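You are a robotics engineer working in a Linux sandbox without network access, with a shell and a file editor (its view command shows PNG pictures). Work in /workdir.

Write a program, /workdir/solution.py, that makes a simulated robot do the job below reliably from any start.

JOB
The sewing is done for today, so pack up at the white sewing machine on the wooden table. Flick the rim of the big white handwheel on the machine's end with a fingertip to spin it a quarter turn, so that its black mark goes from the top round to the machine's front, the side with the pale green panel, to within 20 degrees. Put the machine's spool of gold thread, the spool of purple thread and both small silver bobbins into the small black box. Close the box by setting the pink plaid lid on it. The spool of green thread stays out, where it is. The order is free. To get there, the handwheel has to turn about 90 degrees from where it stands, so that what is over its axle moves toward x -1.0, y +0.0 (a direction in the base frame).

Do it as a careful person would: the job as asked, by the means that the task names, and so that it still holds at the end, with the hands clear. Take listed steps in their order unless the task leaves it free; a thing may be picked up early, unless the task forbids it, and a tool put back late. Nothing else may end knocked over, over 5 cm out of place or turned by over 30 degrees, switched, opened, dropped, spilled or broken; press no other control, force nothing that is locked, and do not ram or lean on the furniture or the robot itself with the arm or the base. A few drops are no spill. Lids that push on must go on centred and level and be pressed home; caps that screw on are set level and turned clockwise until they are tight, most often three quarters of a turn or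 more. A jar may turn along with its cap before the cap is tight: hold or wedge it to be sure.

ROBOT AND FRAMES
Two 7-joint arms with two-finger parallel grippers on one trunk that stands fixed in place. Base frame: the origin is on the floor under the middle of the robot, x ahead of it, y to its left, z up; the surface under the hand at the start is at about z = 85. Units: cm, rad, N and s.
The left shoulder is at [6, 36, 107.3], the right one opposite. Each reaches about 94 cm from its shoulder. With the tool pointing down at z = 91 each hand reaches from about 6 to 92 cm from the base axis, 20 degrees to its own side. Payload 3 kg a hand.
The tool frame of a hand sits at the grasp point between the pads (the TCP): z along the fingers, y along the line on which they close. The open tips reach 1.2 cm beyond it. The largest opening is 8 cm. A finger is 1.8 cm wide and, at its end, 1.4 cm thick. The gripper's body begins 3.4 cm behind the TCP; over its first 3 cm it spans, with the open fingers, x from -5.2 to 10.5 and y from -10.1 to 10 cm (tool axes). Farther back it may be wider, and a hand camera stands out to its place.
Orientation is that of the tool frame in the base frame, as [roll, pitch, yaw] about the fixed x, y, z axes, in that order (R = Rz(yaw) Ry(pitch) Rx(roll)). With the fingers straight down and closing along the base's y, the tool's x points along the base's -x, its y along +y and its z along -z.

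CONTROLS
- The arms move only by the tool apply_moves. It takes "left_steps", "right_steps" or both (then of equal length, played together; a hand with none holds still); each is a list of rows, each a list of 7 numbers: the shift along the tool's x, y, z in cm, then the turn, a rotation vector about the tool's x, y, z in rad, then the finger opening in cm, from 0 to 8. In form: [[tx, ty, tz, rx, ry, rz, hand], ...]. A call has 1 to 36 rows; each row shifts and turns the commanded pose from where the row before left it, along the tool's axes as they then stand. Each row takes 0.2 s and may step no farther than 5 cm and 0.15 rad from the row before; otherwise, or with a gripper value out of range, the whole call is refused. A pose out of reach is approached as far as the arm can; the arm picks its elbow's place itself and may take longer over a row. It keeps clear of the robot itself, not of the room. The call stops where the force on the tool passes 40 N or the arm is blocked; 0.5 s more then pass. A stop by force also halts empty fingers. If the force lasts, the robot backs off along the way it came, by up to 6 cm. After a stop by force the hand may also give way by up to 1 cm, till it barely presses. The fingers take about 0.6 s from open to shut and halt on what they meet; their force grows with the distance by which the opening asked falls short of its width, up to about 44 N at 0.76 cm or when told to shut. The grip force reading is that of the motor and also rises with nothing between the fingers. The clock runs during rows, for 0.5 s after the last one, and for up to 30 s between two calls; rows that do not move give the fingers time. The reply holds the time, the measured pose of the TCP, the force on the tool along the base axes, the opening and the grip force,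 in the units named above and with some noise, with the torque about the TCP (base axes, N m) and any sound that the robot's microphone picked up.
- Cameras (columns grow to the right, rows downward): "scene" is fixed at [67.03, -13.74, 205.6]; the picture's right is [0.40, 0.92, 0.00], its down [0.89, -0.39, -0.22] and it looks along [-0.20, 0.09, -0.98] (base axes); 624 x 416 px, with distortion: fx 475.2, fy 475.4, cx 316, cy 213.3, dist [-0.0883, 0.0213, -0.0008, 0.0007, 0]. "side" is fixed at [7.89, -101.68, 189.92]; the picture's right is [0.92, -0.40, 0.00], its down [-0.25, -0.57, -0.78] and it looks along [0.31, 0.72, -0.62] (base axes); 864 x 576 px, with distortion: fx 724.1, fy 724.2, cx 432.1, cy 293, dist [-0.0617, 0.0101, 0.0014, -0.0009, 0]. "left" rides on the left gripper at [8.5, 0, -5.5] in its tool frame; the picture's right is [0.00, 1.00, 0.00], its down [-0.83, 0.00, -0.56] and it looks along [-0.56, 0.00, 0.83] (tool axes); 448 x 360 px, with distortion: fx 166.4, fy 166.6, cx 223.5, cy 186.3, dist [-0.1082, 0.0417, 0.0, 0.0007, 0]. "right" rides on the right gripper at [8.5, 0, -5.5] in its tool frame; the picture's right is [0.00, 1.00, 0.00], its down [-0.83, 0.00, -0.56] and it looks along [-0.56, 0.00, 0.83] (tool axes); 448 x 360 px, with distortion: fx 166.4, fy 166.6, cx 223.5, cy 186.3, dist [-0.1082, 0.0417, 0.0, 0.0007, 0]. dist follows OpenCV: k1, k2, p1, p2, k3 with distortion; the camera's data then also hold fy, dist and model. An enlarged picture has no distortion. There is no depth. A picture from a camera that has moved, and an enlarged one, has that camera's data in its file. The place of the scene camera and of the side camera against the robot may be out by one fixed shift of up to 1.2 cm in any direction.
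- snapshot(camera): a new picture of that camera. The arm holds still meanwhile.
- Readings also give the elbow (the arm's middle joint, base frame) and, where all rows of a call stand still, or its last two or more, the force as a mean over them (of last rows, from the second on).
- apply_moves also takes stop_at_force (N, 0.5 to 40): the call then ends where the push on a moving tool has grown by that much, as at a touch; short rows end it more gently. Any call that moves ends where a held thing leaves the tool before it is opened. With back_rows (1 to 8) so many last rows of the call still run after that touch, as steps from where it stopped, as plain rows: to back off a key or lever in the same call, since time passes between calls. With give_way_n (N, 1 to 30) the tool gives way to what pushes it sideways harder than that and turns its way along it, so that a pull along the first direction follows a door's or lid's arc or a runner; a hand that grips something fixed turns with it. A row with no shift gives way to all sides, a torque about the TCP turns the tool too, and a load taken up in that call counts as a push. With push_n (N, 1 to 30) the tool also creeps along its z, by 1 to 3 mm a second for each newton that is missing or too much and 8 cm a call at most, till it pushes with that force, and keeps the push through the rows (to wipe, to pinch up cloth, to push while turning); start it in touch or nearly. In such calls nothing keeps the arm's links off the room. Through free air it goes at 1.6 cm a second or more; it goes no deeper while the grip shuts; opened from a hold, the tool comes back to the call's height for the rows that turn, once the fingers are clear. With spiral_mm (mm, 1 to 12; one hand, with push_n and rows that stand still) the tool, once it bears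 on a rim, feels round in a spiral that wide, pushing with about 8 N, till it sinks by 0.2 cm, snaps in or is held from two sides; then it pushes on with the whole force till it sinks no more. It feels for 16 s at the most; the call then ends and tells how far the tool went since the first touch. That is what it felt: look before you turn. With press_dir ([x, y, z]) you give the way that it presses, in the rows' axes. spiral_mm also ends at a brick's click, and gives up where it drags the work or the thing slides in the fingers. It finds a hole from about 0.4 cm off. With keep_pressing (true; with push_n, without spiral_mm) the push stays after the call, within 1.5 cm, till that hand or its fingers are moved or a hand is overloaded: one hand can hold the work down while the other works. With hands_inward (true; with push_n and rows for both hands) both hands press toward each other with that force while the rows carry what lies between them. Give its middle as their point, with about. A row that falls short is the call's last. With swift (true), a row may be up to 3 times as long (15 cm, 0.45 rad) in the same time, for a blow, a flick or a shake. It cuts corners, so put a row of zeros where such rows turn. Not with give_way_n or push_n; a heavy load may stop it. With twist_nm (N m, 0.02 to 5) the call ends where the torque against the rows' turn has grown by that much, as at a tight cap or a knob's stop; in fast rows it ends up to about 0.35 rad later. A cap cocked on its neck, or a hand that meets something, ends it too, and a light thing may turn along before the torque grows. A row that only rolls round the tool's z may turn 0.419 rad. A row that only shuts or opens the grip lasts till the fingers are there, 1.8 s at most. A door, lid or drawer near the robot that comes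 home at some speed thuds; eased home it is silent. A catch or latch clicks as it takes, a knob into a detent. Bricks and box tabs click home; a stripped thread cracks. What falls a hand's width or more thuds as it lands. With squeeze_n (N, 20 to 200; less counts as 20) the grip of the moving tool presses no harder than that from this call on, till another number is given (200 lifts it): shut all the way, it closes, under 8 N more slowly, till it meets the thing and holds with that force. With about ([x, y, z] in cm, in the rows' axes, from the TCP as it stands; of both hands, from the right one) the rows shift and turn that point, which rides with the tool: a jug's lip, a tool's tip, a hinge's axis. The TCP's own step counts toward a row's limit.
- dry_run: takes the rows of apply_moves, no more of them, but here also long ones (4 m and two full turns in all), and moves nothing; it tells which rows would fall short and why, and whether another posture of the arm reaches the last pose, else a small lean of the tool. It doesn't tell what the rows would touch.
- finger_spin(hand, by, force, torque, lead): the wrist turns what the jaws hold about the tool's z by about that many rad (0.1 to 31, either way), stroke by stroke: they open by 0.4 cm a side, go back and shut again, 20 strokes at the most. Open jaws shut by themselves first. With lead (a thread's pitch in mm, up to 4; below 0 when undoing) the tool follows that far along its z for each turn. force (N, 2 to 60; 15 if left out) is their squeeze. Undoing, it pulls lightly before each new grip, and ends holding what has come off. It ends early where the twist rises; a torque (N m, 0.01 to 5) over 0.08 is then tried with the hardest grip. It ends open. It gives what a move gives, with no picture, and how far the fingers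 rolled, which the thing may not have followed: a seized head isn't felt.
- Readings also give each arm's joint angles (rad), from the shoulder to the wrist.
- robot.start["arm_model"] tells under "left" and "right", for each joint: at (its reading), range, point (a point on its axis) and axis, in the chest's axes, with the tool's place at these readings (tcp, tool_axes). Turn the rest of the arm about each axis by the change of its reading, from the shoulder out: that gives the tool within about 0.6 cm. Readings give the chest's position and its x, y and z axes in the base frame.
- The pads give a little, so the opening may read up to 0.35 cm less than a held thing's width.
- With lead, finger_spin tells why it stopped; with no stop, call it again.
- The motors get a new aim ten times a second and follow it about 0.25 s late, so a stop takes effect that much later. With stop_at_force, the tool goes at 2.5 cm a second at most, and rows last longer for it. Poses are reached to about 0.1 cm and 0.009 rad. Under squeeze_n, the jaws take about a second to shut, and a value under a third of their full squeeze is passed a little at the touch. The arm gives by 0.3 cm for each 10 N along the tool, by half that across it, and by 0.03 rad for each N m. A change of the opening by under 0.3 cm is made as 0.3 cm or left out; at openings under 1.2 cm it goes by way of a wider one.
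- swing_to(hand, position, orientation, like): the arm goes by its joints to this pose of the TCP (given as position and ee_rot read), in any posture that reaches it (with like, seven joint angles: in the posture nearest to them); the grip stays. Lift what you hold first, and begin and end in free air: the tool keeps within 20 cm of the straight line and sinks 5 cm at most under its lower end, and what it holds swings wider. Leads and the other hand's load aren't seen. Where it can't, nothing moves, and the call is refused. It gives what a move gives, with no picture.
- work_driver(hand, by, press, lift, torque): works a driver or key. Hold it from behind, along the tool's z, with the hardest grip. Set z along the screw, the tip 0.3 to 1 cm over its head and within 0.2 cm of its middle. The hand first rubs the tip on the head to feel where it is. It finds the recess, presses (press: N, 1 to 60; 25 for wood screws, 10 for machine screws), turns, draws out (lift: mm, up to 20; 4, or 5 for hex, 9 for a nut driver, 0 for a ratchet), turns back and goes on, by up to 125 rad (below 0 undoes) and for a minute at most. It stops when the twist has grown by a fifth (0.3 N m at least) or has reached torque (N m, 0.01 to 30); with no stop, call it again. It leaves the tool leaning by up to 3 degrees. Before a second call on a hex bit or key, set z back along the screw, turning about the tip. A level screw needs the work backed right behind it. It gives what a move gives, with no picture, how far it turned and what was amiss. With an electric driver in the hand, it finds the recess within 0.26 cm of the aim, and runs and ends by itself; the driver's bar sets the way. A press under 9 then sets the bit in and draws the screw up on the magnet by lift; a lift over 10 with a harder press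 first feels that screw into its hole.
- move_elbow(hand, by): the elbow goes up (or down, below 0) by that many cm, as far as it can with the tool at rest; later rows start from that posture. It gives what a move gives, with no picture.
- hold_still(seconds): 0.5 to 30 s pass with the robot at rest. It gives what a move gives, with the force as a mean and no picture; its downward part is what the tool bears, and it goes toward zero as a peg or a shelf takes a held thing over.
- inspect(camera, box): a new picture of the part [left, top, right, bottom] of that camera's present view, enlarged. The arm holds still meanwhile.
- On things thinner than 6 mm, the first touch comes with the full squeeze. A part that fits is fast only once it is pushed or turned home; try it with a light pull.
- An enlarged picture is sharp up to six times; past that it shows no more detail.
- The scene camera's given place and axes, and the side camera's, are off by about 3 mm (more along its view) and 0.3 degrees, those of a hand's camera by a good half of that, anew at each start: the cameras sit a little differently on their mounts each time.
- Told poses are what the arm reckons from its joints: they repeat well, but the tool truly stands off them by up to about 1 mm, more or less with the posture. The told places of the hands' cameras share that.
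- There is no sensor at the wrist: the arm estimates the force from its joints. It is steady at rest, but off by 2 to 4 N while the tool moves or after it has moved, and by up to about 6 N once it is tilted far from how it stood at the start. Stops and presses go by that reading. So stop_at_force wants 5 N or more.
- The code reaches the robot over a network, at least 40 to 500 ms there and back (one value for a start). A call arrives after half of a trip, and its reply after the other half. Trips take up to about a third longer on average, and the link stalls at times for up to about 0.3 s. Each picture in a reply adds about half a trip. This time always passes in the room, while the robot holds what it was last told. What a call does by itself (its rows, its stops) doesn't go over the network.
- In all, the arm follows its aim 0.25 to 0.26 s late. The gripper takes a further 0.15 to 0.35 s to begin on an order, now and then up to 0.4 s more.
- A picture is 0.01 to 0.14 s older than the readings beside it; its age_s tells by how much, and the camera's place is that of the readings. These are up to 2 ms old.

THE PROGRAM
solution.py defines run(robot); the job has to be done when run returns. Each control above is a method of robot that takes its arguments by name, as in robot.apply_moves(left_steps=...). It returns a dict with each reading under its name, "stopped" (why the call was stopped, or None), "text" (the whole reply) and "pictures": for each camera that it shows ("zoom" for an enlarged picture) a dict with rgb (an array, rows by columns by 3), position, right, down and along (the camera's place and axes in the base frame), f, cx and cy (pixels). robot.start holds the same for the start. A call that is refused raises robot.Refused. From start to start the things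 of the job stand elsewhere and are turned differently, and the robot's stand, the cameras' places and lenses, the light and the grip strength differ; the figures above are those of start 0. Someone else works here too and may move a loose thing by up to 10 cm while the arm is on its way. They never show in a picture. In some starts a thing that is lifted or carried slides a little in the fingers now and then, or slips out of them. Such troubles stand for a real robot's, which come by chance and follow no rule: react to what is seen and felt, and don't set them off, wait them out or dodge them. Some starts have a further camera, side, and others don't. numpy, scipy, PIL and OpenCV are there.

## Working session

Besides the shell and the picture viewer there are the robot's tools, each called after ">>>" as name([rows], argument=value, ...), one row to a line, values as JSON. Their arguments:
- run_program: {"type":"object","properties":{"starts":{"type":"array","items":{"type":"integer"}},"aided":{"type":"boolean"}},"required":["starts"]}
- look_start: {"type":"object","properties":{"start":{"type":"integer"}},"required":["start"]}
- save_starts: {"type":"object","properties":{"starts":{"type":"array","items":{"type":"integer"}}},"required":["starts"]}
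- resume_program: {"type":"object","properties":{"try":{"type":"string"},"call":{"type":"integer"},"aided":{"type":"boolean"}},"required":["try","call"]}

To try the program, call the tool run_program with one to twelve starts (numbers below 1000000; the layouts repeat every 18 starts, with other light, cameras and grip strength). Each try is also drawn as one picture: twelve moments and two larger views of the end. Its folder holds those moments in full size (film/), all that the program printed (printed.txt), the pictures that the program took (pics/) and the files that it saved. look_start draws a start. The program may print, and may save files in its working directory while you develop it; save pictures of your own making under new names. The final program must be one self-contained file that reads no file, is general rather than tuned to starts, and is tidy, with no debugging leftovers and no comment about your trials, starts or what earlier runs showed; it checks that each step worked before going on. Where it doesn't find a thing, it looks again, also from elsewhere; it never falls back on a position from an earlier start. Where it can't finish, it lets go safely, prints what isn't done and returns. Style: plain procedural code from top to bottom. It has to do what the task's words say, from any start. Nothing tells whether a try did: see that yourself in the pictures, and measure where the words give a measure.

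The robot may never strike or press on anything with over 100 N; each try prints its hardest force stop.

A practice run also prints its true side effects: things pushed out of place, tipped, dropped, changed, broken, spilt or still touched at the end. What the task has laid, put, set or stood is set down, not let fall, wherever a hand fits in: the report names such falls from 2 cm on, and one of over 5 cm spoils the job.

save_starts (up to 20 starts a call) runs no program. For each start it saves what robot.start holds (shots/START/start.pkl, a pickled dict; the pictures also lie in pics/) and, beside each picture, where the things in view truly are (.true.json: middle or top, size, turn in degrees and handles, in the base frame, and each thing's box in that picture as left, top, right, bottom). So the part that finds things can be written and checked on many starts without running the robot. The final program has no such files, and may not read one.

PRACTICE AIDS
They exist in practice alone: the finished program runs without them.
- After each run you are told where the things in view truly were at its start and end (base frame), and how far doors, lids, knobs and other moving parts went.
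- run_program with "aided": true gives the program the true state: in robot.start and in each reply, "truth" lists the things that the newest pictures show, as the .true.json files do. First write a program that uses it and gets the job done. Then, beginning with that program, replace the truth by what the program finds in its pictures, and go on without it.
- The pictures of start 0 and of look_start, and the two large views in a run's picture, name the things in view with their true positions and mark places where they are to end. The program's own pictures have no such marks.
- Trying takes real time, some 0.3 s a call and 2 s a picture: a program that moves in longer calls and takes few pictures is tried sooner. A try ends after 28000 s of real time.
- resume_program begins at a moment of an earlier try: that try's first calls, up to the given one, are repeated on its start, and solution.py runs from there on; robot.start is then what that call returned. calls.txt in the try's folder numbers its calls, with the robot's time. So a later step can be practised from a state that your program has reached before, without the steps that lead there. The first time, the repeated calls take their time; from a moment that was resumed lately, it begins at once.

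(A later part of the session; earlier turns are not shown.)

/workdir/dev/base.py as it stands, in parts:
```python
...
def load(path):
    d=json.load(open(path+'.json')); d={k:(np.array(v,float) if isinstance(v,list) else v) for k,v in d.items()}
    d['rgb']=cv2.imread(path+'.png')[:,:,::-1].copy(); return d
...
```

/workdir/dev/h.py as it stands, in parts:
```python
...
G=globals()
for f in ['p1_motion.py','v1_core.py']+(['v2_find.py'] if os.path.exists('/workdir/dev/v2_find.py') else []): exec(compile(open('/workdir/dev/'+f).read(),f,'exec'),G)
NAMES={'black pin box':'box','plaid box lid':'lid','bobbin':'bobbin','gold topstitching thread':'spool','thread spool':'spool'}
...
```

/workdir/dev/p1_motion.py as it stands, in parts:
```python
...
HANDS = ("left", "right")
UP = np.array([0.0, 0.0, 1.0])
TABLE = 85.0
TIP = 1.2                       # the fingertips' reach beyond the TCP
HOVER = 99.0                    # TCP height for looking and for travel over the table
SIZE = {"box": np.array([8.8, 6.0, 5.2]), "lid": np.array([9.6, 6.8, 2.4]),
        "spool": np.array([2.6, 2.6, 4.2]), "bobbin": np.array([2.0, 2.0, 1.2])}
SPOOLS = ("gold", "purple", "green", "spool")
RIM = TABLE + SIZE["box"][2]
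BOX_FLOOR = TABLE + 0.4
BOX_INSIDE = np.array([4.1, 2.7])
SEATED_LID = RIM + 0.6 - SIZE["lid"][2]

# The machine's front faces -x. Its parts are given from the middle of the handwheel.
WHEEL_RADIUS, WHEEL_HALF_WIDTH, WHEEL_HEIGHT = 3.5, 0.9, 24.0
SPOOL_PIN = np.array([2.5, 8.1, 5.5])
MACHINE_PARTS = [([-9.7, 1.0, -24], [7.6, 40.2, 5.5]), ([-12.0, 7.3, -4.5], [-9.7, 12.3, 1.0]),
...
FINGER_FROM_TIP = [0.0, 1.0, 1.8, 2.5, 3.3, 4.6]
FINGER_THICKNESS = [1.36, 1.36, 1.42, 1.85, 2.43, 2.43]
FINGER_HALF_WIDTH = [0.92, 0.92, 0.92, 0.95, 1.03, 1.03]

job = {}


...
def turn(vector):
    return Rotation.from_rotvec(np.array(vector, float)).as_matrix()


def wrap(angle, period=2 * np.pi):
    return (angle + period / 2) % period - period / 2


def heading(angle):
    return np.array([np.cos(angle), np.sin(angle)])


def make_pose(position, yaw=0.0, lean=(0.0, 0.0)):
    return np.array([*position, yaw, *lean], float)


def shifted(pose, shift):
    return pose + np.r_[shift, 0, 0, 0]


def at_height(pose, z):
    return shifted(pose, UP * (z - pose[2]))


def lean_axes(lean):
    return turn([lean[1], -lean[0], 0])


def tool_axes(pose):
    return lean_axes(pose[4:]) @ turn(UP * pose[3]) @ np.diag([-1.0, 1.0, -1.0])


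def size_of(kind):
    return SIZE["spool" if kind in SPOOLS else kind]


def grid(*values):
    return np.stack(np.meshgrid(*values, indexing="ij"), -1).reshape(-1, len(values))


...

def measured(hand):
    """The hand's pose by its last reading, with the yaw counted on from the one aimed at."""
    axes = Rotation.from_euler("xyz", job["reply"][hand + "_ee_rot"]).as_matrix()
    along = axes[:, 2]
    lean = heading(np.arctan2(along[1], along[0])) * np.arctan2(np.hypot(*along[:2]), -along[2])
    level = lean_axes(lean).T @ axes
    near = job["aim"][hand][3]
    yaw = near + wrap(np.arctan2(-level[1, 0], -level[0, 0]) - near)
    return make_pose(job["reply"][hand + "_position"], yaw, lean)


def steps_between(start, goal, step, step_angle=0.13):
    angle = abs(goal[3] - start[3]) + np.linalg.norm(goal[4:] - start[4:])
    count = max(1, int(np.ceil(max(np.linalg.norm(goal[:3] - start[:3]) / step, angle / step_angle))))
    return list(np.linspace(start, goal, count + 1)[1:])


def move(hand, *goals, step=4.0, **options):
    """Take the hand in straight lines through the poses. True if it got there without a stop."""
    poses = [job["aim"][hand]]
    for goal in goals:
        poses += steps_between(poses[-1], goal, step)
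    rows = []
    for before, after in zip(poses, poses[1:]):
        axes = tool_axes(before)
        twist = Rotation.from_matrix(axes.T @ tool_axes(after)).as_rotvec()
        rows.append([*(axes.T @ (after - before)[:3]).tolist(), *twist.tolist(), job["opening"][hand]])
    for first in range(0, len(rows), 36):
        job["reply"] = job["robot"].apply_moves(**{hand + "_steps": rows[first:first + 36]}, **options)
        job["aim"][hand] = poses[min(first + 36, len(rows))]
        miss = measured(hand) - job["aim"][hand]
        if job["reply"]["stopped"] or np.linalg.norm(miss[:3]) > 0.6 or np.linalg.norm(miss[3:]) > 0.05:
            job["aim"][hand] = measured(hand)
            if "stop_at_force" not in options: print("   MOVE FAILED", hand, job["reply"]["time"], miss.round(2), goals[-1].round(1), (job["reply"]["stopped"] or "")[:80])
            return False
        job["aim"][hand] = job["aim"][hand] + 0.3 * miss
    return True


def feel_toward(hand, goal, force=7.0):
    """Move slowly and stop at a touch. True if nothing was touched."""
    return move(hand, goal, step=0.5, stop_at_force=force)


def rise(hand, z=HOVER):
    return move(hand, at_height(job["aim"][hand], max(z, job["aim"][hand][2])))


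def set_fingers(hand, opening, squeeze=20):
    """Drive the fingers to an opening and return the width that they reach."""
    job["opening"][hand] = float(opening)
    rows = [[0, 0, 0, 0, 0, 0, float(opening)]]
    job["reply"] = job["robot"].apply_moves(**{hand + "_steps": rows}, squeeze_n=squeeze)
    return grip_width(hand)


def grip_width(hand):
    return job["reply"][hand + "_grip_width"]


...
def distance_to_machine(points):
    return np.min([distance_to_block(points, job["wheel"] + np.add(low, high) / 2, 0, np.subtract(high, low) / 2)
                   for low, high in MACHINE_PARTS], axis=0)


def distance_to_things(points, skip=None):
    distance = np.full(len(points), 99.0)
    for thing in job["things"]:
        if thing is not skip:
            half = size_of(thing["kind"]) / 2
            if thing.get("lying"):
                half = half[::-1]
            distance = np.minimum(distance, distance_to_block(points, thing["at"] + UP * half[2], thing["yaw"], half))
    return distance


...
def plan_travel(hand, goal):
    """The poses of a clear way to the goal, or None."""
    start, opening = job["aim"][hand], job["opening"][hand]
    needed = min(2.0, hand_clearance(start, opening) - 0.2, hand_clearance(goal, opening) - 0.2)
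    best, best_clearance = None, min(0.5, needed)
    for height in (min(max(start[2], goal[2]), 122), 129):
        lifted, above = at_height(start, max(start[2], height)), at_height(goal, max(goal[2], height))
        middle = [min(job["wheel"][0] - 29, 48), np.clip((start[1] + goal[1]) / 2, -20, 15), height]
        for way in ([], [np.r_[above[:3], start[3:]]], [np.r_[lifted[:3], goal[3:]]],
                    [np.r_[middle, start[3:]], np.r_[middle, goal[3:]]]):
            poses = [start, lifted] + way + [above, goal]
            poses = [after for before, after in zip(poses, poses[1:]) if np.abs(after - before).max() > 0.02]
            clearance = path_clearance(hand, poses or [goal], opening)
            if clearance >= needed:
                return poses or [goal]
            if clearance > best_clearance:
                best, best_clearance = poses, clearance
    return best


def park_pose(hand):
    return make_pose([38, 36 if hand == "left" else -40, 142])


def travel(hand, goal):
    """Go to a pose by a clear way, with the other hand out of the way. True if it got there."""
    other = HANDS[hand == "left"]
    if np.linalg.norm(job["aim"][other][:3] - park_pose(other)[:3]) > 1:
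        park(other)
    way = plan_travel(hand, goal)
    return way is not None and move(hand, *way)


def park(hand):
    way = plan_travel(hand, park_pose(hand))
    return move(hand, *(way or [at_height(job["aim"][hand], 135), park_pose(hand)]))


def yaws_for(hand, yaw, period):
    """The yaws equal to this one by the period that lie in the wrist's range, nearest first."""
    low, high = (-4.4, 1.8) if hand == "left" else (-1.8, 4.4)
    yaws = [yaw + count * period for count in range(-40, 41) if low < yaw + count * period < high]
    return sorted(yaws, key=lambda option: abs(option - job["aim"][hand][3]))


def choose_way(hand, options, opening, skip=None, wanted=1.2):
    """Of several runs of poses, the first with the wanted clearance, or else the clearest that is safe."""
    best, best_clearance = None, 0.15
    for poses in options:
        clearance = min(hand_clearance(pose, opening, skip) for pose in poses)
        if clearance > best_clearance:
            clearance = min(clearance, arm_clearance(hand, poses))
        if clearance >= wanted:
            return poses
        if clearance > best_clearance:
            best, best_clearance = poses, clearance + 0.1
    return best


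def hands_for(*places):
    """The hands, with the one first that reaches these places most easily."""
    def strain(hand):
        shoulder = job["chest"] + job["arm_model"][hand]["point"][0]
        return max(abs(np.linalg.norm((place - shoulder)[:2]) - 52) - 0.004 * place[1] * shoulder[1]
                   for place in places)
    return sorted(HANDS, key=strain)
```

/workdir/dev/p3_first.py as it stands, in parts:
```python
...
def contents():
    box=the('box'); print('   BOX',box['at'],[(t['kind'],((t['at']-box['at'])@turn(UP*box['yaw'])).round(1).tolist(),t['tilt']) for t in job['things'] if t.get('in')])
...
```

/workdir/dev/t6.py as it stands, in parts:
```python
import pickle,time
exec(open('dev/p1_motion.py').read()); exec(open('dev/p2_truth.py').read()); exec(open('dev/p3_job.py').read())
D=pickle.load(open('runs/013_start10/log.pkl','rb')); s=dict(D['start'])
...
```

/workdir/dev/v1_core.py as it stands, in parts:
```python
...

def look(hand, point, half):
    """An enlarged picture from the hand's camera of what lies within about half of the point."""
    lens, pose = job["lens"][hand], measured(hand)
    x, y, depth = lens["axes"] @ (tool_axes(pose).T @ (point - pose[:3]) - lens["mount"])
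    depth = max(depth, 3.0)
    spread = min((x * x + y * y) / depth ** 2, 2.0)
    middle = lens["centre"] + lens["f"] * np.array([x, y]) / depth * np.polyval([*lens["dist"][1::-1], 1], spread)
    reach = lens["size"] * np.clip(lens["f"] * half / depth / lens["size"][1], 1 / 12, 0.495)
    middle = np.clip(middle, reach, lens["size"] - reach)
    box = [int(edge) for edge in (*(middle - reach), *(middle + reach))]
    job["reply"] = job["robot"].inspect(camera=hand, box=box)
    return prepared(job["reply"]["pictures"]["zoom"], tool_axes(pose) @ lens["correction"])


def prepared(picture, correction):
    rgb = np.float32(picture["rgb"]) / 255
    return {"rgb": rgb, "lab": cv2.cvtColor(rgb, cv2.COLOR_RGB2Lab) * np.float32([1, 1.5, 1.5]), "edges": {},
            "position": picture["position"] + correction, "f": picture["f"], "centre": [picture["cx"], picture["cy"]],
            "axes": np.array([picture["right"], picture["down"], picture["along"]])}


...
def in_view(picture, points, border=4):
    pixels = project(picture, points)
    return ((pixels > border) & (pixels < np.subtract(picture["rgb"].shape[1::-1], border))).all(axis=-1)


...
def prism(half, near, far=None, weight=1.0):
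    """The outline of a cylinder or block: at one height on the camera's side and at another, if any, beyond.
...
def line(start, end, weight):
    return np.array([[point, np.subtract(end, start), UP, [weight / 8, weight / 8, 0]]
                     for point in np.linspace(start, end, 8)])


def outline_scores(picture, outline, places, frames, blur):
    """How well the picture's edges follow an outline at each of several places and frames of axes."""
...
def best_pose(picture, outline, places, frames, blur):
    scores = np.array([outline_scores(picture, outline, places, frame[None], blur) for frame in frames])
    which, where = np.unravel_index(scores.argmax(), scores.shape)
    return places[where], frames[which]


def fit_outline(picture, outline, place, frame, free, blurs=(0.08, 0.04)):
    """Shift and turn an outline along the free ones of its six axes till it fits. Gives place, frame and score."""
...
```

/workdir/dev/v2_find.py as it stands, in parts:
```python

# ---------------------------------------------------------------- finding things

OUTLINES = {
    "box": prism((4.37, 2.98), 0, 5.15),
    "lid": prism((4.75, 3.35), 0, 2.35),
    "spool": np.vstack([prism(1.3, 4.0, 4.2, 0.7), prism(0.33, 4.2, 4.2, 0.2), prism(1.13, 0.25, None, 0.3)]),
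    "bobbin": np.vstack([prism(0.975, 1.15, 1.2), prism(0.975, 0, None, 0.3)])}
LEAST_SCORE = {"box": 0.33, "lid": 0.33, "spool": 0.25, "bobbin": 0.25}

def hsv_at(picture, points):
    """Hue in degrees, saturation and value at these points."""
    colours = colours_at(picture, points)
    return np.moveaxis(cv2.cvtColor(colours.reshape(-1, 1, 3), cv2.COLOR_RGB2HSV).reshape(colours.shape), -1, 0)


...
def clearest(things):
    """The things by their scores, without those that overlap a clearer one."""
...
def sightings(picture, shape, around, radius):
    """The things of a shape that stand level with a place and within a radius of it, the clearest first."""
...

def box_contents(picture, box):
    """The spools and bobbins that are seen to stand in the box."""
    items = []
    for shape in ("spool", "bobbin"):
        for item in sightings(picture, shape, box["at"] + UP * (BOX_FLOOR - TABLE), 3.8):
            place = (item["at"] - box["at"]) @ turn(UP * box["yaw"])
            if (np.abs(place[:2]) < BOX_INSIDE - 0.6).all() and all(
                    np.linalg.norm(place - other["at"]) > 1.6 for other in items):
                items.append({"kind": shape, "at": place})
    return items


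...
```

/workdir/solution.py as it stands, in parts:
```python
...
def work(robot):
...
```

```bash
cd /workdir && mkdir -p src && python - <<'E'
s=open('dev/p1_motion.py').read()
s=s.replace('''def size_of(kind):
    return SIZE["spool" if kind in SPOOLS else kind]
''','''def pose_of(position, axes, near):
    """The pose with these tool axes, its yaw counted on from one near it."""
    along = axes[:, 2]
    lean = heading(np.arctan2(along[1], along[0])) * np.arctan2(np.hypot(*along[:2]), -along[2])
    level = lean_axes(lean).T @ axes
    return make_pose(position, near + wrap(np.arctan2(-level[1, 0], -level[0, 0]) - near), lean)


def shape_of(kind):
    return "spool" if kind in THREADS else kind


def size_of(kind):
    return SIZE[shape_of(kind)]
''').replace('SPOOLS = ("gold", "purple", "green", "spool")','THREADS = ("gold", "purple", "green")')
i=s.index('def measured'); j=s.index('def steps_between')
s=s[:i]+'''def measured(hand):
    axes = Rotation.from_euler("xyz", job["reply"][hand + "_ee_rot"]).as_matrix()
    return pose_of(job["reply"][hand + "_position"], axes, job["aim"][hand][3])


'''+s[j:]
s=s.replace('''        job["aim"][hand] = poses[min(first + 36, len(rows))]
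''','''        job["aim"][hand], job["settled"] = poses[min(first + 36, len(rows))], False
''')
s=s.replace('''(job["reply"]["stopped"] or "")[:80])\n''','''(job["reply"]["stopped"] or "")[:80])  #DEV\n''')
s=s.replace('''            if thing.get("lying"):
                half = half[::-1]
''','')
s=s.replace("for height in (min(max(start[2], goal[2]), 122), 129):","for height in (min(max(start[2], goal[2]), 108), 122, 129):")
i=s.index('def travel'); j=s.index('def yaws_for')
s=s[:i]+'''def park(hand):
    """Take the hand up to its own side. If the arm sticks on the way, it swings there in its first posture."""
    goal = park_pose(hand)
    way = plan_travel(hand, goal)
    if way is not None:
        move(hand, *way)
    if np.linalg.norm(job["aim"][hand][:3] - goal[:3]) > 4:
        print("   SWING", hand, job["aim"][hand].round(1), way is None)  #DEV
        rise(hand, 106)
        try:
            job["reply"] = job["robot"].swing_to(hand=hand, position=goal[:3].tolist(), orientation=[np.pi, 0, np.pi],
                                                 like=job["first posture"][hand])
        except job["robot"].Refused:
            return
        job["aim"][hand] = goal
        job["aim"][hand] = measured(hand)


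def travel(hand, goal):
    """Go to a pose by a clear way, with the other hand out of the way. True if it got there."""
    other = HANDS[hand == "left"]
    if np.linalg.norm(job["aim"][other][:3] - park_pose(other)[:3]) > 4:
        park(other)
    way = plan_travel(hand, goal)
    if way is not None and move(hand, *way):
        return True
    print("   TRAVEL FAILED", hand, goal.round(1), way is None)  #DEV
    park(hand)
    way = plan_travel(hand, goal)
    return way is not None and move(hand, *way)


'''+s[j:]
i=s.index('def hands_for')
s=s[:i]+'''def strain(hand, place):
    """Over 1 where a place is too near the hand's shoulder, too far from it or too far on the other side."""
    shoulder = job["chest"] + job["arm_model"][hand]["point"][0]
    crossing = max(-place[1] * np.sign(shoulder[1]), 0)
    return max(abs(np.linalg.norm((place - shoulder)[:2]) - 54) / 20, (crossing / 19) ** 2)


def hands_for(*places):
    """The hands, with the one first that reaches these places most easily."""
    return sorted(HANDS, key=lambda hand: max(strain(hand, place) for place in places))
'''
open('src/1_motion.py','w').write(s)

s=open('dev/v1_core.py').read()
s=s.replace('''def look(hand, point, half):
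    """An enlarged picture from the hand's camera of what lies within about half of the point."""
    lens, pose''','''def lens_of(hand):
    """The hand's camera, with its place and axes in the tool frame."""
    picture, pose = job["reply"]["pictures"][hand], measured(hand)
    axes = tool_axes(pose)
    return {"f": picture["f"], "centre": np.array([picture["cx"], picture["cy"]]), "dist": picture["dist"],
            "size": np.array(picture["rgb"].shape[1::-1]), "mount": (picture["position"] - pose[:3]) @ axes,
            "axes": np.array([picture["right"], picture["down"], picture["along"]]) @ axes, "correction": np.zeros(3)}


def look(hand, point, half):
    """An enlarged picture from the hand's camera of what lies within about half of the point."""
    if not job["settled"]:
        job["reply"], job["settled"] = job["robot"].hold_still(seconds=0.5), True
    lens, pose''')
s=s.replace('''    return prepared(job["reply"]["pictures"]''','''    log_picture(hand, point)  #DEV
    return prepared(job["reply"]["pictures"]''')
open('src/2_pictures.py','w').write(s)

s=open('dev/v2_find.py').read()
i=s.index('def box_contents')
s=s[:i].rstrip()+'\n'
s=s.replace("# ---------------------------------------------------------------- finding things","# ---------------------------------------------------------------- recognising things")
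s=s.replace('''    "bobbin": np.vstack([prism(0.975, 1.15, 1.2), prism(0.975, 0, None, 0.3)])}
''','''    "bobbin": np.vstack([prism(0.975, 1.15, 1.2), prism(0.975, 0, None, 0.3)]),
    "wheel": prism(3.55, -0.7, 0.8),
    "open fingers": np.vstack([line(np.multiply(start, [1, side, 1]), np.multiply(end, [1, side, 1]), 1 / 6)
                               for side in (-1, 1) for start, end in (([0.82, 4.96, -0.33], [0.82, 4.96, 0.92]),
                                                                      ([0.82, 4.25, 1.05], [0.82, 5.3, 1.05]),
                                                                      ([0.6, 4.92, -0.48], [-0.8, 4.92, -0.48]))])}
''')
open('src/3_recognise.py','w').write(s)
E
cat > src/4_looking.py <<'E'


# ---------------------------------------------------------------- looking for things

def things_of(kind):
    return [thing for thing in job["things"] if thing["kind"] == kind]


def forget(thing):
    job["things"] = [other for other in job["things"] if other is not thing]


def calibrate(hand):
    """Find how far the hand's camera sits from its told place, by looking at the open fingers. True if seen."""
    picture, outline = look(hand, measured(hand)[:3], 6), OUTLINES["open fingers"]
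    pose = measured(hand)
    places = pose[:3] + grid(*[np.arange(-0.75, 0.76, 0.15)] * 3)
    place, axes, score = fit_outline(picture, outline, *best_pose(picture, outline, places, [tool_axes(pose)], 0.1), range(3))
    if score > 0.4:
        job["lens"][hand]["correction"] += (pose[:3] - place) @ axes
    print("   calib", hand, job["lens"][hand]["correction"].round(2), round(score, 2))  #DEV
    return score > 0.4


def gold_on_pin(hand):
    """The spool of gold thread as seen on top of the machine from where the hand is, or None."""
    level = TABLE + WHEEL_HEIGHT + SPOOL_PIN[2]
    picture = look(hand, np.array([78, 12, level]), 34)
    places = grid(np.arange(55, 105, 0.4), np.arange(-25, 50, 0.4), [level]).reshape(125, -1, 3)
    hue, saturation, _ = hsv_at(picture, places + 2 * UP)
    blobs, count = ndimage.label((np.abs(hue - 38) < 14) & (saturation > 0.55) & in_view(picture, places + 2 * UP))
    for label in sorted(range(1, count + 1), key=lambda label: abs(np.log((blobs == label).sum() / 90)))[:4]:
        middle = places[blobs == label].mean(axis=0)
        for spool in sightings(look(hand, middle + 2 * UP, 6), "spool", middle, 3):
            if spool["kind"] == "gold":
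                return spool
    return None


def find_gold_on_pin():
    """Look for the gold spool on the machine from one high place after another."""
    for hand, place in (("left", [42, 14, 138]), ("right", [42, -8, 138]), ("left", [48, 28, 140])):
        other = HANDS[hand == "left"]
        move(other, at_height(job["aim"][other], max(job["aim"][other][2], 135)), park_pose(other))
        spool = move(hand, make_pose(place, 0, [0.45, 0])) and gold_on_pin(hand)
        if spool:
            return spool
    return None


def search(hands=HANDS):
    """Look over the table from high up, from other places each time, and list the things that stand on it."""
    x, y, z = SURVEY_PLACES[job["searches"] % len(SURVEY_PLACES)]
    job["searches"] += 1
    tiles = []
    for hand in hands:
        if travel(hand, make_pose([x, y if hand == "left" else -y, z])):
            for tile in grid([-39, -19], [-42, -14, 8, 32]):
                if len(hands) == 1 or (tile[1] > 0) == (hand == "left"):
                    middle = np.r_[job["wheel"][:2] + tile, TABLE]
                    tiles.append((look(hand, middle, 16), middle))
    job["things"] = [thing for thing in job["things"] if thing["at"][2] > TABLE + 20]
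    for shape, most, least_score in (("box", 1, 0.35), ("lid", 1, 0.35), ("spool", 3, 0.42), ("bobbin", 2, 0.35)):
        seen = [dict(thing, score=thing["score"] + 0.2 * (thing["kind"] in THREADS))
                for picture, middle in tiles for thing in sightings(picture, shape, middle, 23)
                if thing["score"] > least_score and stands_free(thing)]
        job["things"] += clearest(seen)[:most]
    log_search()  #DEV


def stands_free(thing, skip=None):
    """False for what is seen on the machine, in the box or on a thing that is known already."""
    place = thing["at"][None] + 0.6 * UP
    return distance_to_things(place, skip)[0] > 0.5 and (place[0, 2] > TABLE + 20 or distance_to_machine(place)[0] > 0.5)


def look_again(hand, thing):
    """Look closely at a thing, or round about if it has moved, and note where it is. True if it is seen."""
    kind, size = thing["kind"], size_of(thing["kind"])
    for half, radius in ((size[0] / 2 + 2.5, 2), (14, 13)):
        picture = look(hand, thing["at"] + 0.7 * size[2] * UP, half)
        for seen in sightings(picture, shape_of(kind), thing["at"], radius):
            clear = seen["score"] > 0.42 or thing["at"][2] > TABLE + 20
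            if clear and kind in (seen["kind"], "spool") and (radius < 5 or stands_free(seen, thing)):
                log_seen(thing, seen)  #DEV
                thing.update(seen, yaw=thing["yaw"] + wrap(seen["yaw"] - thing["yaw"], np.pi))
                if kind == "box" and radius < 5:
                    note_contents(picture, thing)
                return True
    print("   GONE", kind, thing["at"].round(1), job["reply"]["time"])  #DEV
    forget(thing)
    return False


def note_contents(picture, box):
    """List what stands in the box. Bobbins that a spool now hides are kept from the look before."""
    floor, items = box["at"] + UP * (BOX_FLOOR - TABLE), []
    for shape in ("spool", "bobbin"):
        for item in sightings(picture, shape, floor, 3.8):
            place = (item["at"] - floor) @ turn(UP * box["yaw"])
            if (np.abs(place[:2]) < BOX_INSIDE - 0.6).all() and all(
                    np.linalg.norm(place - other["at"]) > 1.6 for other in items):
                items.append({"kind": shape, "at": place})
    spools = [item for item in items if item["kind"] == "spool"]
    if spools and len(items) - len(spools) < packed("bobbin"):
        side = np.sign(np.cos(box["yaw"] - job["contents yaw"]))
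        items = spools + [dict(item, at=item["at"] * side) for item in job["contents"] if item["kind"] == "bobbin"]
    job["contents"], job["contents yaw"] = items, box["yaw"]


def packed(shape):
    """How many bobbins or spools the box held at the last look."""
    return sum(item["kind"] == shape for item in job["contents"])


def in_hand(hand, kind):
    """The foot and the axes of a thing between the fingers, in the tool frame, or None if it is not seen there."""
    pose, shape = measured(hand), shape_of(kind)
    picture = look(hand, pose[:3] + tool_axes(pose)[:, 2] * (0 if kind == "lid" else 1.5), 7 if kind == "lid" else 3.5)
    pose, outline, free = measured(hand), OUTLINES[shape], (0, 1, 2, 4)
    if kind == "lid":
        length, width = np.array([4.75, 3.35]) * min(grip_width(hand) / SIZE["lid"][1], 1)
        outline = np.vstack([prism((length, width), 0, 2.35), line([-length, -3, 2.35], [-length, 3, 2.35], 0.15)])
        free += (5,)
    level = tool_axes(pose) @ np.diag([-1.0, 1.0, -1.0])
    places = pose[:3] + grid(np.arange(-1.6, 1.61, 0.1), [0], np.arange(-1.6, 0.61, 0.1) - HANG[shape]) @ level.T
    frames = [level @ turn([0, pitch, 0]) for pitch in np.arange(-0.24, 0.25, 0.08)]
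    place, frame, score = fit_outline(picture, outline, *best_pose(picture, outline[::2], places, frames, 0.08),
                                      free, (0.08, 0.04, 0.04))
    log_held(hand, kind, place, frame, score)  #DEV
    if score < (0.42 if kind == "lid" else 0.3):
        return None
    return {"at": (place - pose[:3]) @ tool_axes(pose), "axes": tool_axes(pose).T @ frame}


def box_in_place(hand, box):
    """True if the box's wall on the camera's side is still where it was seen."""
    picture, hand_yaw = look(hand, box["at"] + 3 * UP, 6.5), job["aim"][hand][3]
    yaw = hand_yaw + wrap(box["yaw"] - hand_yaw, np.pi / 2)
    near, side = (4.35, 2.97) if abs(wrap(yaw - box["yaw"], np.pi)) < 0.5 else (2.97, 4.35)
    wall = np.vstack([line([-near, 0.4 - side, 0], [-near, side - 0.4, 0], 0.4)]
                     + [line([-near, end, 0.3], [-near, end, 2.6], 0.3) for end in (-side, side)])
    places = box["at"] + grid(*[np.arange(-0.3, 0.31, 0.1)] * 2, [0])
    log_wall(box, outline_scores(picture, wall, places, turn(UP * yaw)[None], 0.08).max())  #DEV
    return outline_scores(picture, wall, places, turn(UP * yaw)[None], 0.08).max() > 0.28


def lid_is_on(hand, box):
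    """True if the lid is seen to sit level and right down on the box."""
    picture, outline = look(hand, box["at"] + 4 * UP, 7.5), OUTLINES["lid"]
    places = box["at"] + grid(*[np.arange(-1.2, 1.21, 0.15)] * 2, SEATED_LID - TABLE + np.arange(0, 2.1, 0.5))
    place, frame, score = fit_outline(picture, outline, *best_pose(picture, outline, places, [turn(UP * box["yaw"])], 0.1),
                                      range(6), (0.15, 0.08, 0.04))
    print("   lid on: z %.2f tilt %.3f score %.2f" % (place[2] - SEATED_LID, np.arccos(frame[2, 2]), score), (place - box["at"])[:2].round(1))  #DEV
    return score > 0.42 and abs(place[2] - SEATED_LID) < 0.35 and frame[2, 2] > np.cos(0.07)


def see_wheel():
    """Note where the handwheel is. Gives its mark's angle from the top toward the front, or None."""
    picture, outline = look("right", job["wheel"], 6), OUTLINES["wheel"]
    places = job["wheel"] + grid(np.arange(-1.8, 1.81, 0.15), np.arange(-0.9, 0.91, 0.3), np.arange(-0.6, 0.61, 0.15))
    place, _, score = fit_outline(picture, outline, *best_pose(picture, outline, places, [turn([np.pi / 2, 0, 0])], 0.1), range(3))
    angles = np.radians(np.arange(360))
    spokes = np.c_[-np.sin(angles), np.zeros(360), np.cos(angles)] * np.array([2.3, 2.6, 2.9])[:, None, None]
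    value = hsv_at(picture, place + spokes - [0, WHEEL_HALF_WIDTH, 0])[2].mean(axis=0)
    mark = np.exp(1j * angles[value < 0.6 * np.median(value)])
    log_wheel(place, score, mark)  #DEV
    if score < 0.25 or not 2 < len(mark) < 20:
        return None
    job["wheel"] = place
    return np.angle(mark.sum())
E
python - <<'E'
s=open('/workdir/src/1_motion.py').read()
s=s.replace('''SEATED_LID = RIM + 0.6 - SIZE["lid"][2]
''','''SEATED_LID = RIM + 0.6 - SIZE["lid"][2]
HANG = {"bobbin": 1.4, "spool": 4.1, "lid": 2.3}        # from the TCP down to the foot of a held thing
LEANS = [0, 0.2, -0.2, 0.3, -0.35, 0.42, -0.55, -0.7]
SURVEY_PLACES = [(38, 18, 138), (46, 26, 134), (34, 12, 126)]
''')
open('/workdir/src/1_motion.py','w').write(s)
E
cat > src/5_job.py <<'E'


# ---------------------------------------------------------------- the handwheel

def wheel_pose(ahead, up, back=0.0):
    """The right hand, level and open, with its lower fingertip so far past the wheel's front and over its axle."""
    return make_pose(job["wheel"] + [ahead - 4.45, -WHEEL_HALF_WIDTH - back, 4.68 + up], 0, [0, np.pi / 2])


def flick(half, depth):
    """Brush one fingertip down the front of the rim, from half over the axle to half under it."""
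    ends = depth + max(abs(half) - 0.7, 0) ** 2 / 12.5
    clear = ends - 0.8
    if move("right", wheel_pose(clear, half, 4), wheel_pose(clear, half)):
        move("right", wheel_pose(ends, half), wheel_pose(depth, 0), wheel_pose(ends, -half),
             wheel_pose(clear, -half), step=4.7)
    up = job["aim"]["right"][2] - wheel_pose(0, 0)[2]
    move("right", wheel_pose(clear - 0.3, up), wheel_pose(clear - 0.3, up, 5))


def spin_wheel():
    """Flick the wheel till its mark stands at the front. True if it does."""
    job["opening"]["right"], depth, before, missed = 8.0, 0.1, None, 0
    for _ in range(10):
        angle = see_wheel() if travel("right", wheel_pose(2.5 - missed % 3, 0, 11 + missed % 3)) else None
        if angle is None:
            missed += 1
            continue
        missing = wrap(np.pi / 2 - angle)
        if abs(missing) < np.radians(9):
            return True
        if before is not None and abs(wrap(angle - before)) < 0.25 * min(abs(missing), 1):
            depth = min(depth + 0.15, 0.6)
        flick(4.5 * np.sign(missing) if abs(missing) > 1.15 else WHEEL_RADIUS * missing / 2, depth)
        before = angle
    return False


# ---------------------------------------------------------------- taking and setting down

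def wide_opening(kind):
    return {"lid": 8.0, "bobbin": 3.4}.get(kind, 4.0)


def grip_pose(thing, yaw, lean):
    """The pose in which the fingers hold a thing; the tips lean away from the camera by lean."""
    offset = UP * HANG[shape_of(thing["kind"])]
    if thing["kind"] == "bobbin":
        offset = np.r_[-1.1 * lean * heading(yaw), 0.2 + TIP * np.cos(lean) + FINGER_HALF_WIDTH[0] * abs(np.sin(lean))]
    elif thing["kind"] != "lid":
        offset = offset - UP * 0.9 * abs(lean)
    return make_pose(thing["at"] + offset, yaw, lean * heading(yaw))


def grip_ways(hand, thing, leans):
    """Runs of three poses to look at a thing from, to stand ready and to grip it."""
    on_pin = thing["at"][2] > TABLE + 20
    yaws = yaws_for(hand, thing["yaw"], np.pi) if thing["kind"] == "lid" else yaws_for(hand, 0, np.pi / 12)
    for lean in leans:
        for yaw in yaws:
            grip = grip_pose(thing, yaw, lean)
            back = UP if on_pin else -tool_axes(grip)[:, 2]
            yield [shifted(grip, back * (9 if on_pin else (HOVER - grip[2]) / back[2])), shifted(grip, back * 4), grip]


def holds(hand, kind):
    if kind == "lid":
        return in_hand(hand, kind) is not None
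    return abs(grip_width(hand) - size_of(kind)[0] + 0.1) < 0.35


def let_go(hand, kind):
    set_fingers(hand, wide_opening(kind))


def approach(hand, thing, leans):
    """Bring the open fingers right over a thing, looking at it on the way. Returns the way to it, or None."""
    opening = job["opening"][hand] = wide_opening(thing["kind"])
    stage = 0
    for _ in range(8):
        way = choose_way(hand, grip_ways(hand, thing, leans), opening, thing)
        if way is None:
            return None
        miss = way[max(stage - 1, 0)] - job["aim"][hand]
        if stage and (np.linalg.norm(miss[:3]) > 1.2 or np.linalg.norm(miss[3:]) > 0.3):
            stage = 0
            rise(hand, way[0][2])
        if stage == 2:
            return way
        if not (move(hand, way[1]) if stage else travel(hand, way[0])) or not look_again(hand, thing):
            rise(hand, way[0][2])
            return None
        stage += 1
    return None


def close_fingers(hand, kind):
    """Close the fingers on a thing. The soft lid is only just touched, since it has to keep its width."""
    if kind != "lid":
        set_fingers(hand, 0.0)
        return holds(hand, kind)
    for opening in (6.7, 6.72, 6.75, 6.78):
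        set_fingers(hand, 7.1)
        set_fingers(hand, opening)
        job["reply"] = job["robot"].hold_still(seconds=1.0)
        print("   lid width", grip_width(hand))  #DEV
        if grip_width(hand) > 6.65:
            return True
        let_go(hand, kind)
    return False


def take(hand, thing, leans):
    """Grip a thing and lift it. Returns the way that the hand took, or None."""
    kind, way = thing["kind"], approach(hand, thing, leans)
    if way is None:
        return None
    if move(hand, way[1]) and feel_toward(hand, way[2]) and close_fingers(hand, kind):
        trace("gripped yaw %.1f lean %.2f" % (way[2][3], np.hypot(*way[2][4:])), hand, kind)  #DEV
        forget(thing)
        move(hand, way[1], step=2.0)
        move(hand, way[0])
        trace("lifted", hand, kind)  #DEV
        if holds(hand, kind):
            return way
    trace("take failed", hand, kind)  #DEV
    let_go(hand, kind)
    move(hand, way[0])
    return None


def set_aside(hand, thing, grip):
    """Stand the held thing on a free part of the table that both hands reach, with the lean of its grip."""
    kind, offset, half = thing["kind"], grip[:3] - thing["at"], size_of(thing["kind"])[0] / 2
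    spots = grid(np.arange(half - 44, -22 - half, 2) + job["wheel"][0], np.arange(-24, 25, 3), [TABLE])
    spots = sorted(spots[distance_to_things(spots + UP) > half + 4.5], key=lambda spot: (
        np.linalg.norm(spot[:2] - job["aim"][hand][:2]) + 40 * max(0.7, *[strain(either, spot) for either in HANDS])))
    ends = [np.r_[spot + offset, grip[3:]] for spot in spots]
    way = choose_way(hand, ([shifted(end, UP * 9), shifted(end, UP * 2.5), end] for end in ends), wide_opening(kind))
    if way is None or not travel(hand, way[0]) or not holds(hand, kind):
        return False
    move(hand, way[1])
    feel_toward(hand, way[2])
    trace("set aside", hand, kind)  #DEV
    let_go(hand, kind)
    job["things"].append(dict(thing, at=way[2][:3] - offset))
    move(hand, way[0])
    return True


def put_down(hand, kind):
    """Stand whatever the hand still holds on the table and open the fingers."""
    print("   PUT DOWN", hand, kind, job["reply"]["time"])  #DEV
    rise(hand)
    for _ in range(2):
        pose = job["aim"][hand]
        thing = {"kind": kind, "at": np.r_[pose[:2], TABLE], "yaw": pose[3]}
        if not holds(hand, kind) or set_aside(hand, thing, grip_pose(thing, pose[3], pose[4:] @ heading(pose[3]))):
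            break
    let_go(hand, kind)
    rise(hand)


def locate(kind):
    """A thing of this kind, searched for if none is known, or None."""
    if not things_of(kind) or not things_of("box"):
        if kind not in THREADS or not things_of("spool") or not things_of("box"):
            search()
    for spool in things_of("spool") if kind in THREADS else []:
        if not things_of(kind):
            approach(hands_for(spool["at"])[0], spool, LEANS)
    if kind == "gold" and not things_of(kind):
        for hand in HANDS:
            park(hand)
        job["things"] += filter(None, [find_gold_on_pin()])
    return min(things_of(kind), key=lambda thing: thing["at"][0], default=None) if things_of("box") else None


def fetch(kind):
    """Get a thing of this kind into an upright hand that also reaches the box. Returns the hand, or None."""
    opening, unseen = wide_opening(kind), 0
    for attempt in range(8):
        thing = locate(kind)
        unseen += thing is None
        if unseen == len(SURVEY_PLACES):
            break
        if thing is None:
            continue
        box = things_of("box")[0]
        limit = max(1, strain(hands_for(box["at"])[0], box["at"]))
        direct = [hand for hand in hands_for(thing["at"], box["at"])
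                  if strain(hand, thing["at"]) <= 1 and strain(hand, box["at"]) <= limit
                  and box_view(hand, box, kind) is not None
                  and choose_way(hand, grip_ways(hand, thing, [0]), opening, thing) is not None]
        if direct:
            hand = direct[attempt // 2 % len(direct)]
            if take(hand, thing, [0]):
                return hand
            continue
        for hand in hands_for(thing["at"]):
            if choose_way(hand, grip_ways(hand, thing, LEANS), opening, thing) is not None:
                way = take(hand, thing, LEANS)
                if way and not set_aside(hand, thing, way[2]):
                    put_down(hand, kind)
                break
        else:
            print("   no way to reach", kind, thing["at"])  #DEV
            forget(thing)
    return None


# ---------------------------------------------------------------- filling the box

def box_view(hand, box, kind):
    """The pose from which the hand looks into the box, turned as it has to be to put this kind there."""
    ways = []
    for yaw in yaws_for(hand, box["yaw"] + (0 if kind in ("lid", "fingers") else np.pi / 2), np.pi):
        low = make_pose(box["at"] + UP * 2.0, yaw)
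        ways.append([shifted(at_height(low, 103), np.r_[heading(yaw) * 7, 0]), at_height(low, 95), low])
    way = choose_way(hand, ways, 2.0, box)
    return way and way[0]


def look_into_box(hand, kind):
    """Go to the box and see where it stands and what is in it. Returns the box, or None."""
    for _ in range(6):
        if not things_of("box"):
            search([hand])
            continue
        box = things_of("box")[0]
        view = box_view(hand, box, kind)
        if view is None or not travel(hand, view):
            return None
        expected = dict(box)
        if look_again(hand, box) and np.linalg.norm(box["at"] - expected["at"]) < 1 and abs(box["yaw"] - expected["yaw"]) < 0.2:
            return box
    return None


def contents_along(side):
    """The box's contents as rows of place along and across the box (from its other end if side is -1), radius and top."""
    rows = [[*side * item["at"][:2], SIZE[item["kind"]][0] / 2, BOX_FLOOR + SIZE[item["kind"]][2]]
            for item in job["contents"]]
    return np.reshape(rows, (-1, 4))


def bobbin_side():
    """1 if the bobbins stand toward the box's forward end, else -1."""
    return 1 if sum(item["at"][0] for item in job["contents"] if item["kind"] == "bobbin") >= 0 else -1


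def spot_margins(spots, kind, contents):
    """How much room a thing and the fingers round it have at spots of place, twist and height in the box."""
    radius, place = size_of(kind)[0] / 2, spots[:, :2]
    margin = (BOX_INSIDE - radius - np.abs(place)).min(axis=1)
    tips = spots[:, 3] - TIP
    along, across = heading(spots[:, 2]).T, heading(spots[:, 2] + np.pi / 2).T
    inner = radius + 0.15
    for level, item in [(RIM, None)] + [(item[3], item) for item in contents]:
        thick = np.interp(level - tips, FINGER_FROM_TIP, FINGER_THICKNESS)
        half = np.interp(level - tips, FINGER_FROM_TIP, FINGER_HALF_WIDTH)
        if item is None:
            reach = np.abs(place) + np.abs(along) * (inner + thick)[:, None] + np.abs(across) * half[:, None]
            room = (BOX_INSIDE - reach).min(axis=1)
        else:
            apart = item[:2] - place
            margin = np.minimum(margin, np.linalg.norm(apart, axis=1) - item[2] - radius)
            room = np.hypot(np.maximum(np.abs((apart * along).sum(axis=1)) - inner - thick, 0),
                            np.maximum(np.abs((apart * across).sum(axis=1)) - half, 0)) - item[2]
        margin = np.where(tips > level + 0.15, margin, np.minimum(margin, room))
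    return margin


def plan_spot(kind, contents):
    """Where to lower a thing into the box, and where to slide it to there; the bobbins' end lies ahead."""
    lowest = max(BOX_FLOOR + 0.1 + HANG[shape_of(kind)], RIM + 0.25 - 3.4)
    spots = grid(np.arange(-2.8, 2.81, 0.1), np.arange(-1.6, 1.61, 0.1), [-0.15, 0, 0.15],
                 lowest + np.array([0, 0.8, 1.5]))
    margin = spot_margins(spots, kind, contents)
    cost = 0.12 * (spots[:, 3] - lowest) + 0.2 * np.abs(spots[:, 2])
    if kind == "bobbin":
        cost += 0.1 * np.abs(np.abs(spots[:, 1]) - 1.2) + 0.03 * np.abs(spots[:, 0] - 0.1)
    elif (contents[:, 2] > 1.2).sum() == 0:
        tucked = np.argmax(np.where(spots[:, 3] == lowest, np.minimum(margin, 0.05) * 10, -99)
                           + 0.5 * spots[:, 0] + np.abs(spots[:, 1]) - 5 * np.abs(spots[:, 2]))
        best = np.argmax(np.minimum(margin, 0.5) - 5 * cost - 0.1 * np.linalg.norm(spots - spots[tucked], axis=1))
        return spots[best], spots[tucked]
    best = np.argmax(np.minimum(margin, 0.35) - cost)
    if margin[best] < 0.2: print("   spot", kind, spots[best].round(2), "margin", margin[best].round(2))  #DEV
    return spots[best], spots[best]


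def stow(hand, kind):
    """Set the held thing down in the box. True if the box then holds one such thing more."""
    box = look_into_box(hand, kind)
    held = in_hand(hand, kind) if box and holds(hand, kind) else None
    if held is None or abs(held["at"][0]) > 0.6 or abs(held["axes"][0, 2]) > 0.15:
        return False
    count, side = packed(shape_of(kind)), bobbin_side()
    hand_yaw = job["aim"][hand][3] + wrap(box["yaw"] + np.pi / 2 - job["aim"][hand][3], np.pi)
    slid = np.r_[heading(hand_yaw) * held["at"][0], max(held["at"][2] - HANG[shape_of(kind)] - 0.1, 0)]
    lowered, tucked = [make_pose(box["at"] + turn(UP * box["yaw"]) @ [*side * spot[:2], spot[3] - TABLE] + slid,
                                 hand_yaw + spot[2]) for spot in plan_spot(kind, contents_along(side))]
    above = shifted(lowered, UP * (RIM + 1.5 - BOX_FLOOR))
    if not (move(hand, at_height(above, HOVER), above) and holds(hand, kind) and box_in_place(hand, box)):
        return False
    if not feel_toward(hand, lowered) and job["aim"][hand][2] > lowered[2] + 0.9:
        trace("blocked", hand, kind)  #DEV
        return False
    trace("down", hand, kind)  #DEV
    if not box_in_place(hand, box):
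        return False
    move(hand, at_height(tucked, job["aim"][hand][2]), step=0.5)
    set_fingers(hand, size_of(kind)[0] + 0.3)
    rise(hand, 96)
    let_go(hand, kind)
    return look_into_box(hand, kind) is not None and packed(shape_of(kind)) > count


def push_bobbins_to_end():
    """Make room for the spools: the shut fingers push the bobbins to one end of the box."""
    for _ in range(3):
        if not things_of("box") or packed("spool") or not packed("bobbin"):
            return
        hand = hands_for(things_of("box")[0]["at"])[0]
        job["opening"][hand] = 0.0
        box = look_into_box(hand, "fingers")
        last = min(contents_along(bobbin_side())[:, 0], default=3)
        if box is None or not -0.8 < last < 2.6:
            return
        hand_yaw = job["aim"][hand][3] + wrap(box["yaw"] - job["aim"][hand][3], np.pi)
        start, end, back = [make_pose(box["at"] + np.r_[heading(box["yaw"]) * bobbin_side() * along, 2.05], hand_yaw)
                            for along in (max(last - 2.4, -2.85), 1.08, 0.7)]
        if (move(hand, at_height(start, HOVER), at_height(start, RIM + 2)) and box_in_place(hand, box)
                and feel_toward(hand, start)):
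            feel_toward(hand, end)
            move(hand, back)
        rise(hand, 96)


def pack(kind):
    """Put the thing or things of this kind into the box. True if they are in it."""
    shape = shape_of(kind)
    wanted = 2 if kind == "bobbin" else packed(shape) + 1
    for _ in range(6):
        if packed(shape) >= wanted:
            break
        hand = fetch(kind)
        if hand is None:
            if things_of("box"):
                look_into_box(hands_for(things_of("box")[0]["at"])[0], kind)
            break
        if not any(rise(hand) and holds(hand, kind) and stow(hand, kind) for _ in range(2)):
            put_down(hand, kind)
            look_into_box(hand, kind)
    return packed(shape) >= wanted


# ---------------------------------------------------------------- closing the box

def lid_pose(box, yaw, held, offset, height, tilt):
    """The hand's pose that puts the lid's lower edge at this height, offset and tilted toward one corner."""
    frame = turn(UP * yaw)
    axes = lean_axes((frame @ [-0.07 * tilt, -0.10 * tilt, 0])[:2]) @ frame @ held["axes"].T
    return pose_of(box["at"] + frame @ [offset, offset, height - TABLE] - axes @ held["at"], axes, yaw)


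def set_lid(hand):
    """Hook the held lid over one corner of the box, then level it, lower it and let go. True if it was let go."""
    box = look_into_box(hand, "lid")
    held = in_hand(hand, "lid")
    if box is None or held is None:
        return False
    yaw = job["aim"][hand][3] + wrap(box["yaw"] - job["aim"][hand][3], np.pi)
    above = lid_pose(box, yaw, held, 0.4, RIM + 1.8, 1)
    held = in_hand(hand, "lid") if move(hand, at_height(above, HOVER), above) and box_in_place(hand, box) else None
    if held is None:
        return False
    trace("over", hand, "lid")  #DEV
    for offset, height, tilt in ((0.4, RIM, 1), (-0.3, RIM, 1), (-0.35, RIM - 0.2, 0.15), (-0.35, RIM - 0.6, 0)):
        move(hand, lid_pose(box, yaw, held, offset, height, tilt), step=0.25)
    trace("level", hand, "lid")  #DEV
    goal = lid_pose(box, yaw, held, -0.3, SEATED_LID, 0)
    for _ in range(3):
        touched = not feel_toward(hand, goal)
        trace("seat", hand, "lid")  #DEV
        held, pose = in_hand(hand, "lid"), measured(hand)
        gap = 0 if held is None else (pose[:3] + tool_axes(pose) @ held["at"])[2] - SEATED_LID
        if touched or gap < 0.3:
            break
        goal = shifted(goal, -UP * gap)
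    if gap > 0.5 or not box_in_place(hand, box):
        return False
    let_go(hand, "lid")
    rise(hand)
    return True


def close_box():
    """Put the lid on the box. True if it is seen to sit there."""
    for _ in range(4):
        hand = fetch("lid")
        if hand is None:
            return False
        if not any(rise(hand) and set_lid(hand) for _ in range(2)):
            put_down(hand, "lid")
        elif lid_is_on(hand, things_of("box")[0]):
            return True
    return False


# ---------------------------------------------------------------- the job

def do_job(done):
    """Do the steps one after another and note in done which of them were seen to work."""
    for hand in HANDS:
        set_fingers(hand, 8.0)
        job["lens"][hand]["calibrated"] = calibrate(hand)
    gold = find_gold_on_pin()
    if gold is None:
        return
    job["things"], job["wheel"] = [gold], gold["at"] - SPOOL_PIN
    search()
    done["wheel"] = spin_wheel()
    for kind in ("bobbin", "gold", "purple") * 2:
        if not done[kind]:
            if kind != "bobbin":
                push_bobbins_to_end()
            done[kind] = pack(kind)
    done["lid"] = close_box()
    for hand in HANDS:
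        park(hand)


def run(robot):
    start = robot.start
    job.update({"robot": robot, "reply": start, "arm_model": start["arm_model"], "chest": np.array(start["chest position"]),
                "first posture": {hand: list(start[hand + "_joint angles"]) for hand in HANDS},
                "aim": {hand: np.zeros(6) for hand in HANDS}, "opening": {hand: 8.0 for hand in HANDS},
                "settled": True, "things": [], "contents": [], "searches": 0})
    job["aim"] = {hand: measured(hand) for hand in HANDS}
    job["lens"] = {hand: lens_of(hand) for hand in HANDS}
    done = dict.fromkeys(STEPS, False)
    do_job(done)
    missing = [text for step, text in STEPS.items() if not done[step]]
    print("Not done: " + "; ".join(missing) + "." if missing else "All done.")
E
python - <<'E'
s=open('/workdir/src/1_motion.py').read()
s=s.replace('''job = {}
''','''STEPS = {"wheel": "the handwheel's quarter turn", "bobbin": "both bobbins into the box", "gold": "the gold spool into the box",
         "purple": "the purple spool into the box", "lid": "the lid onto the box"}

job = {}
''')
open('/workdir/src/1_motion.py','w').write(s)
E
cat > src/9_dev.py <<'E'


import pickle, sys
LOG=[]
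NAMES={'black pin box':'box','plaid box lid':'lid','bobbin':'bobbin','gold topstitching thread':'gold','thread spool':'purple'}
def truths(kind=None):
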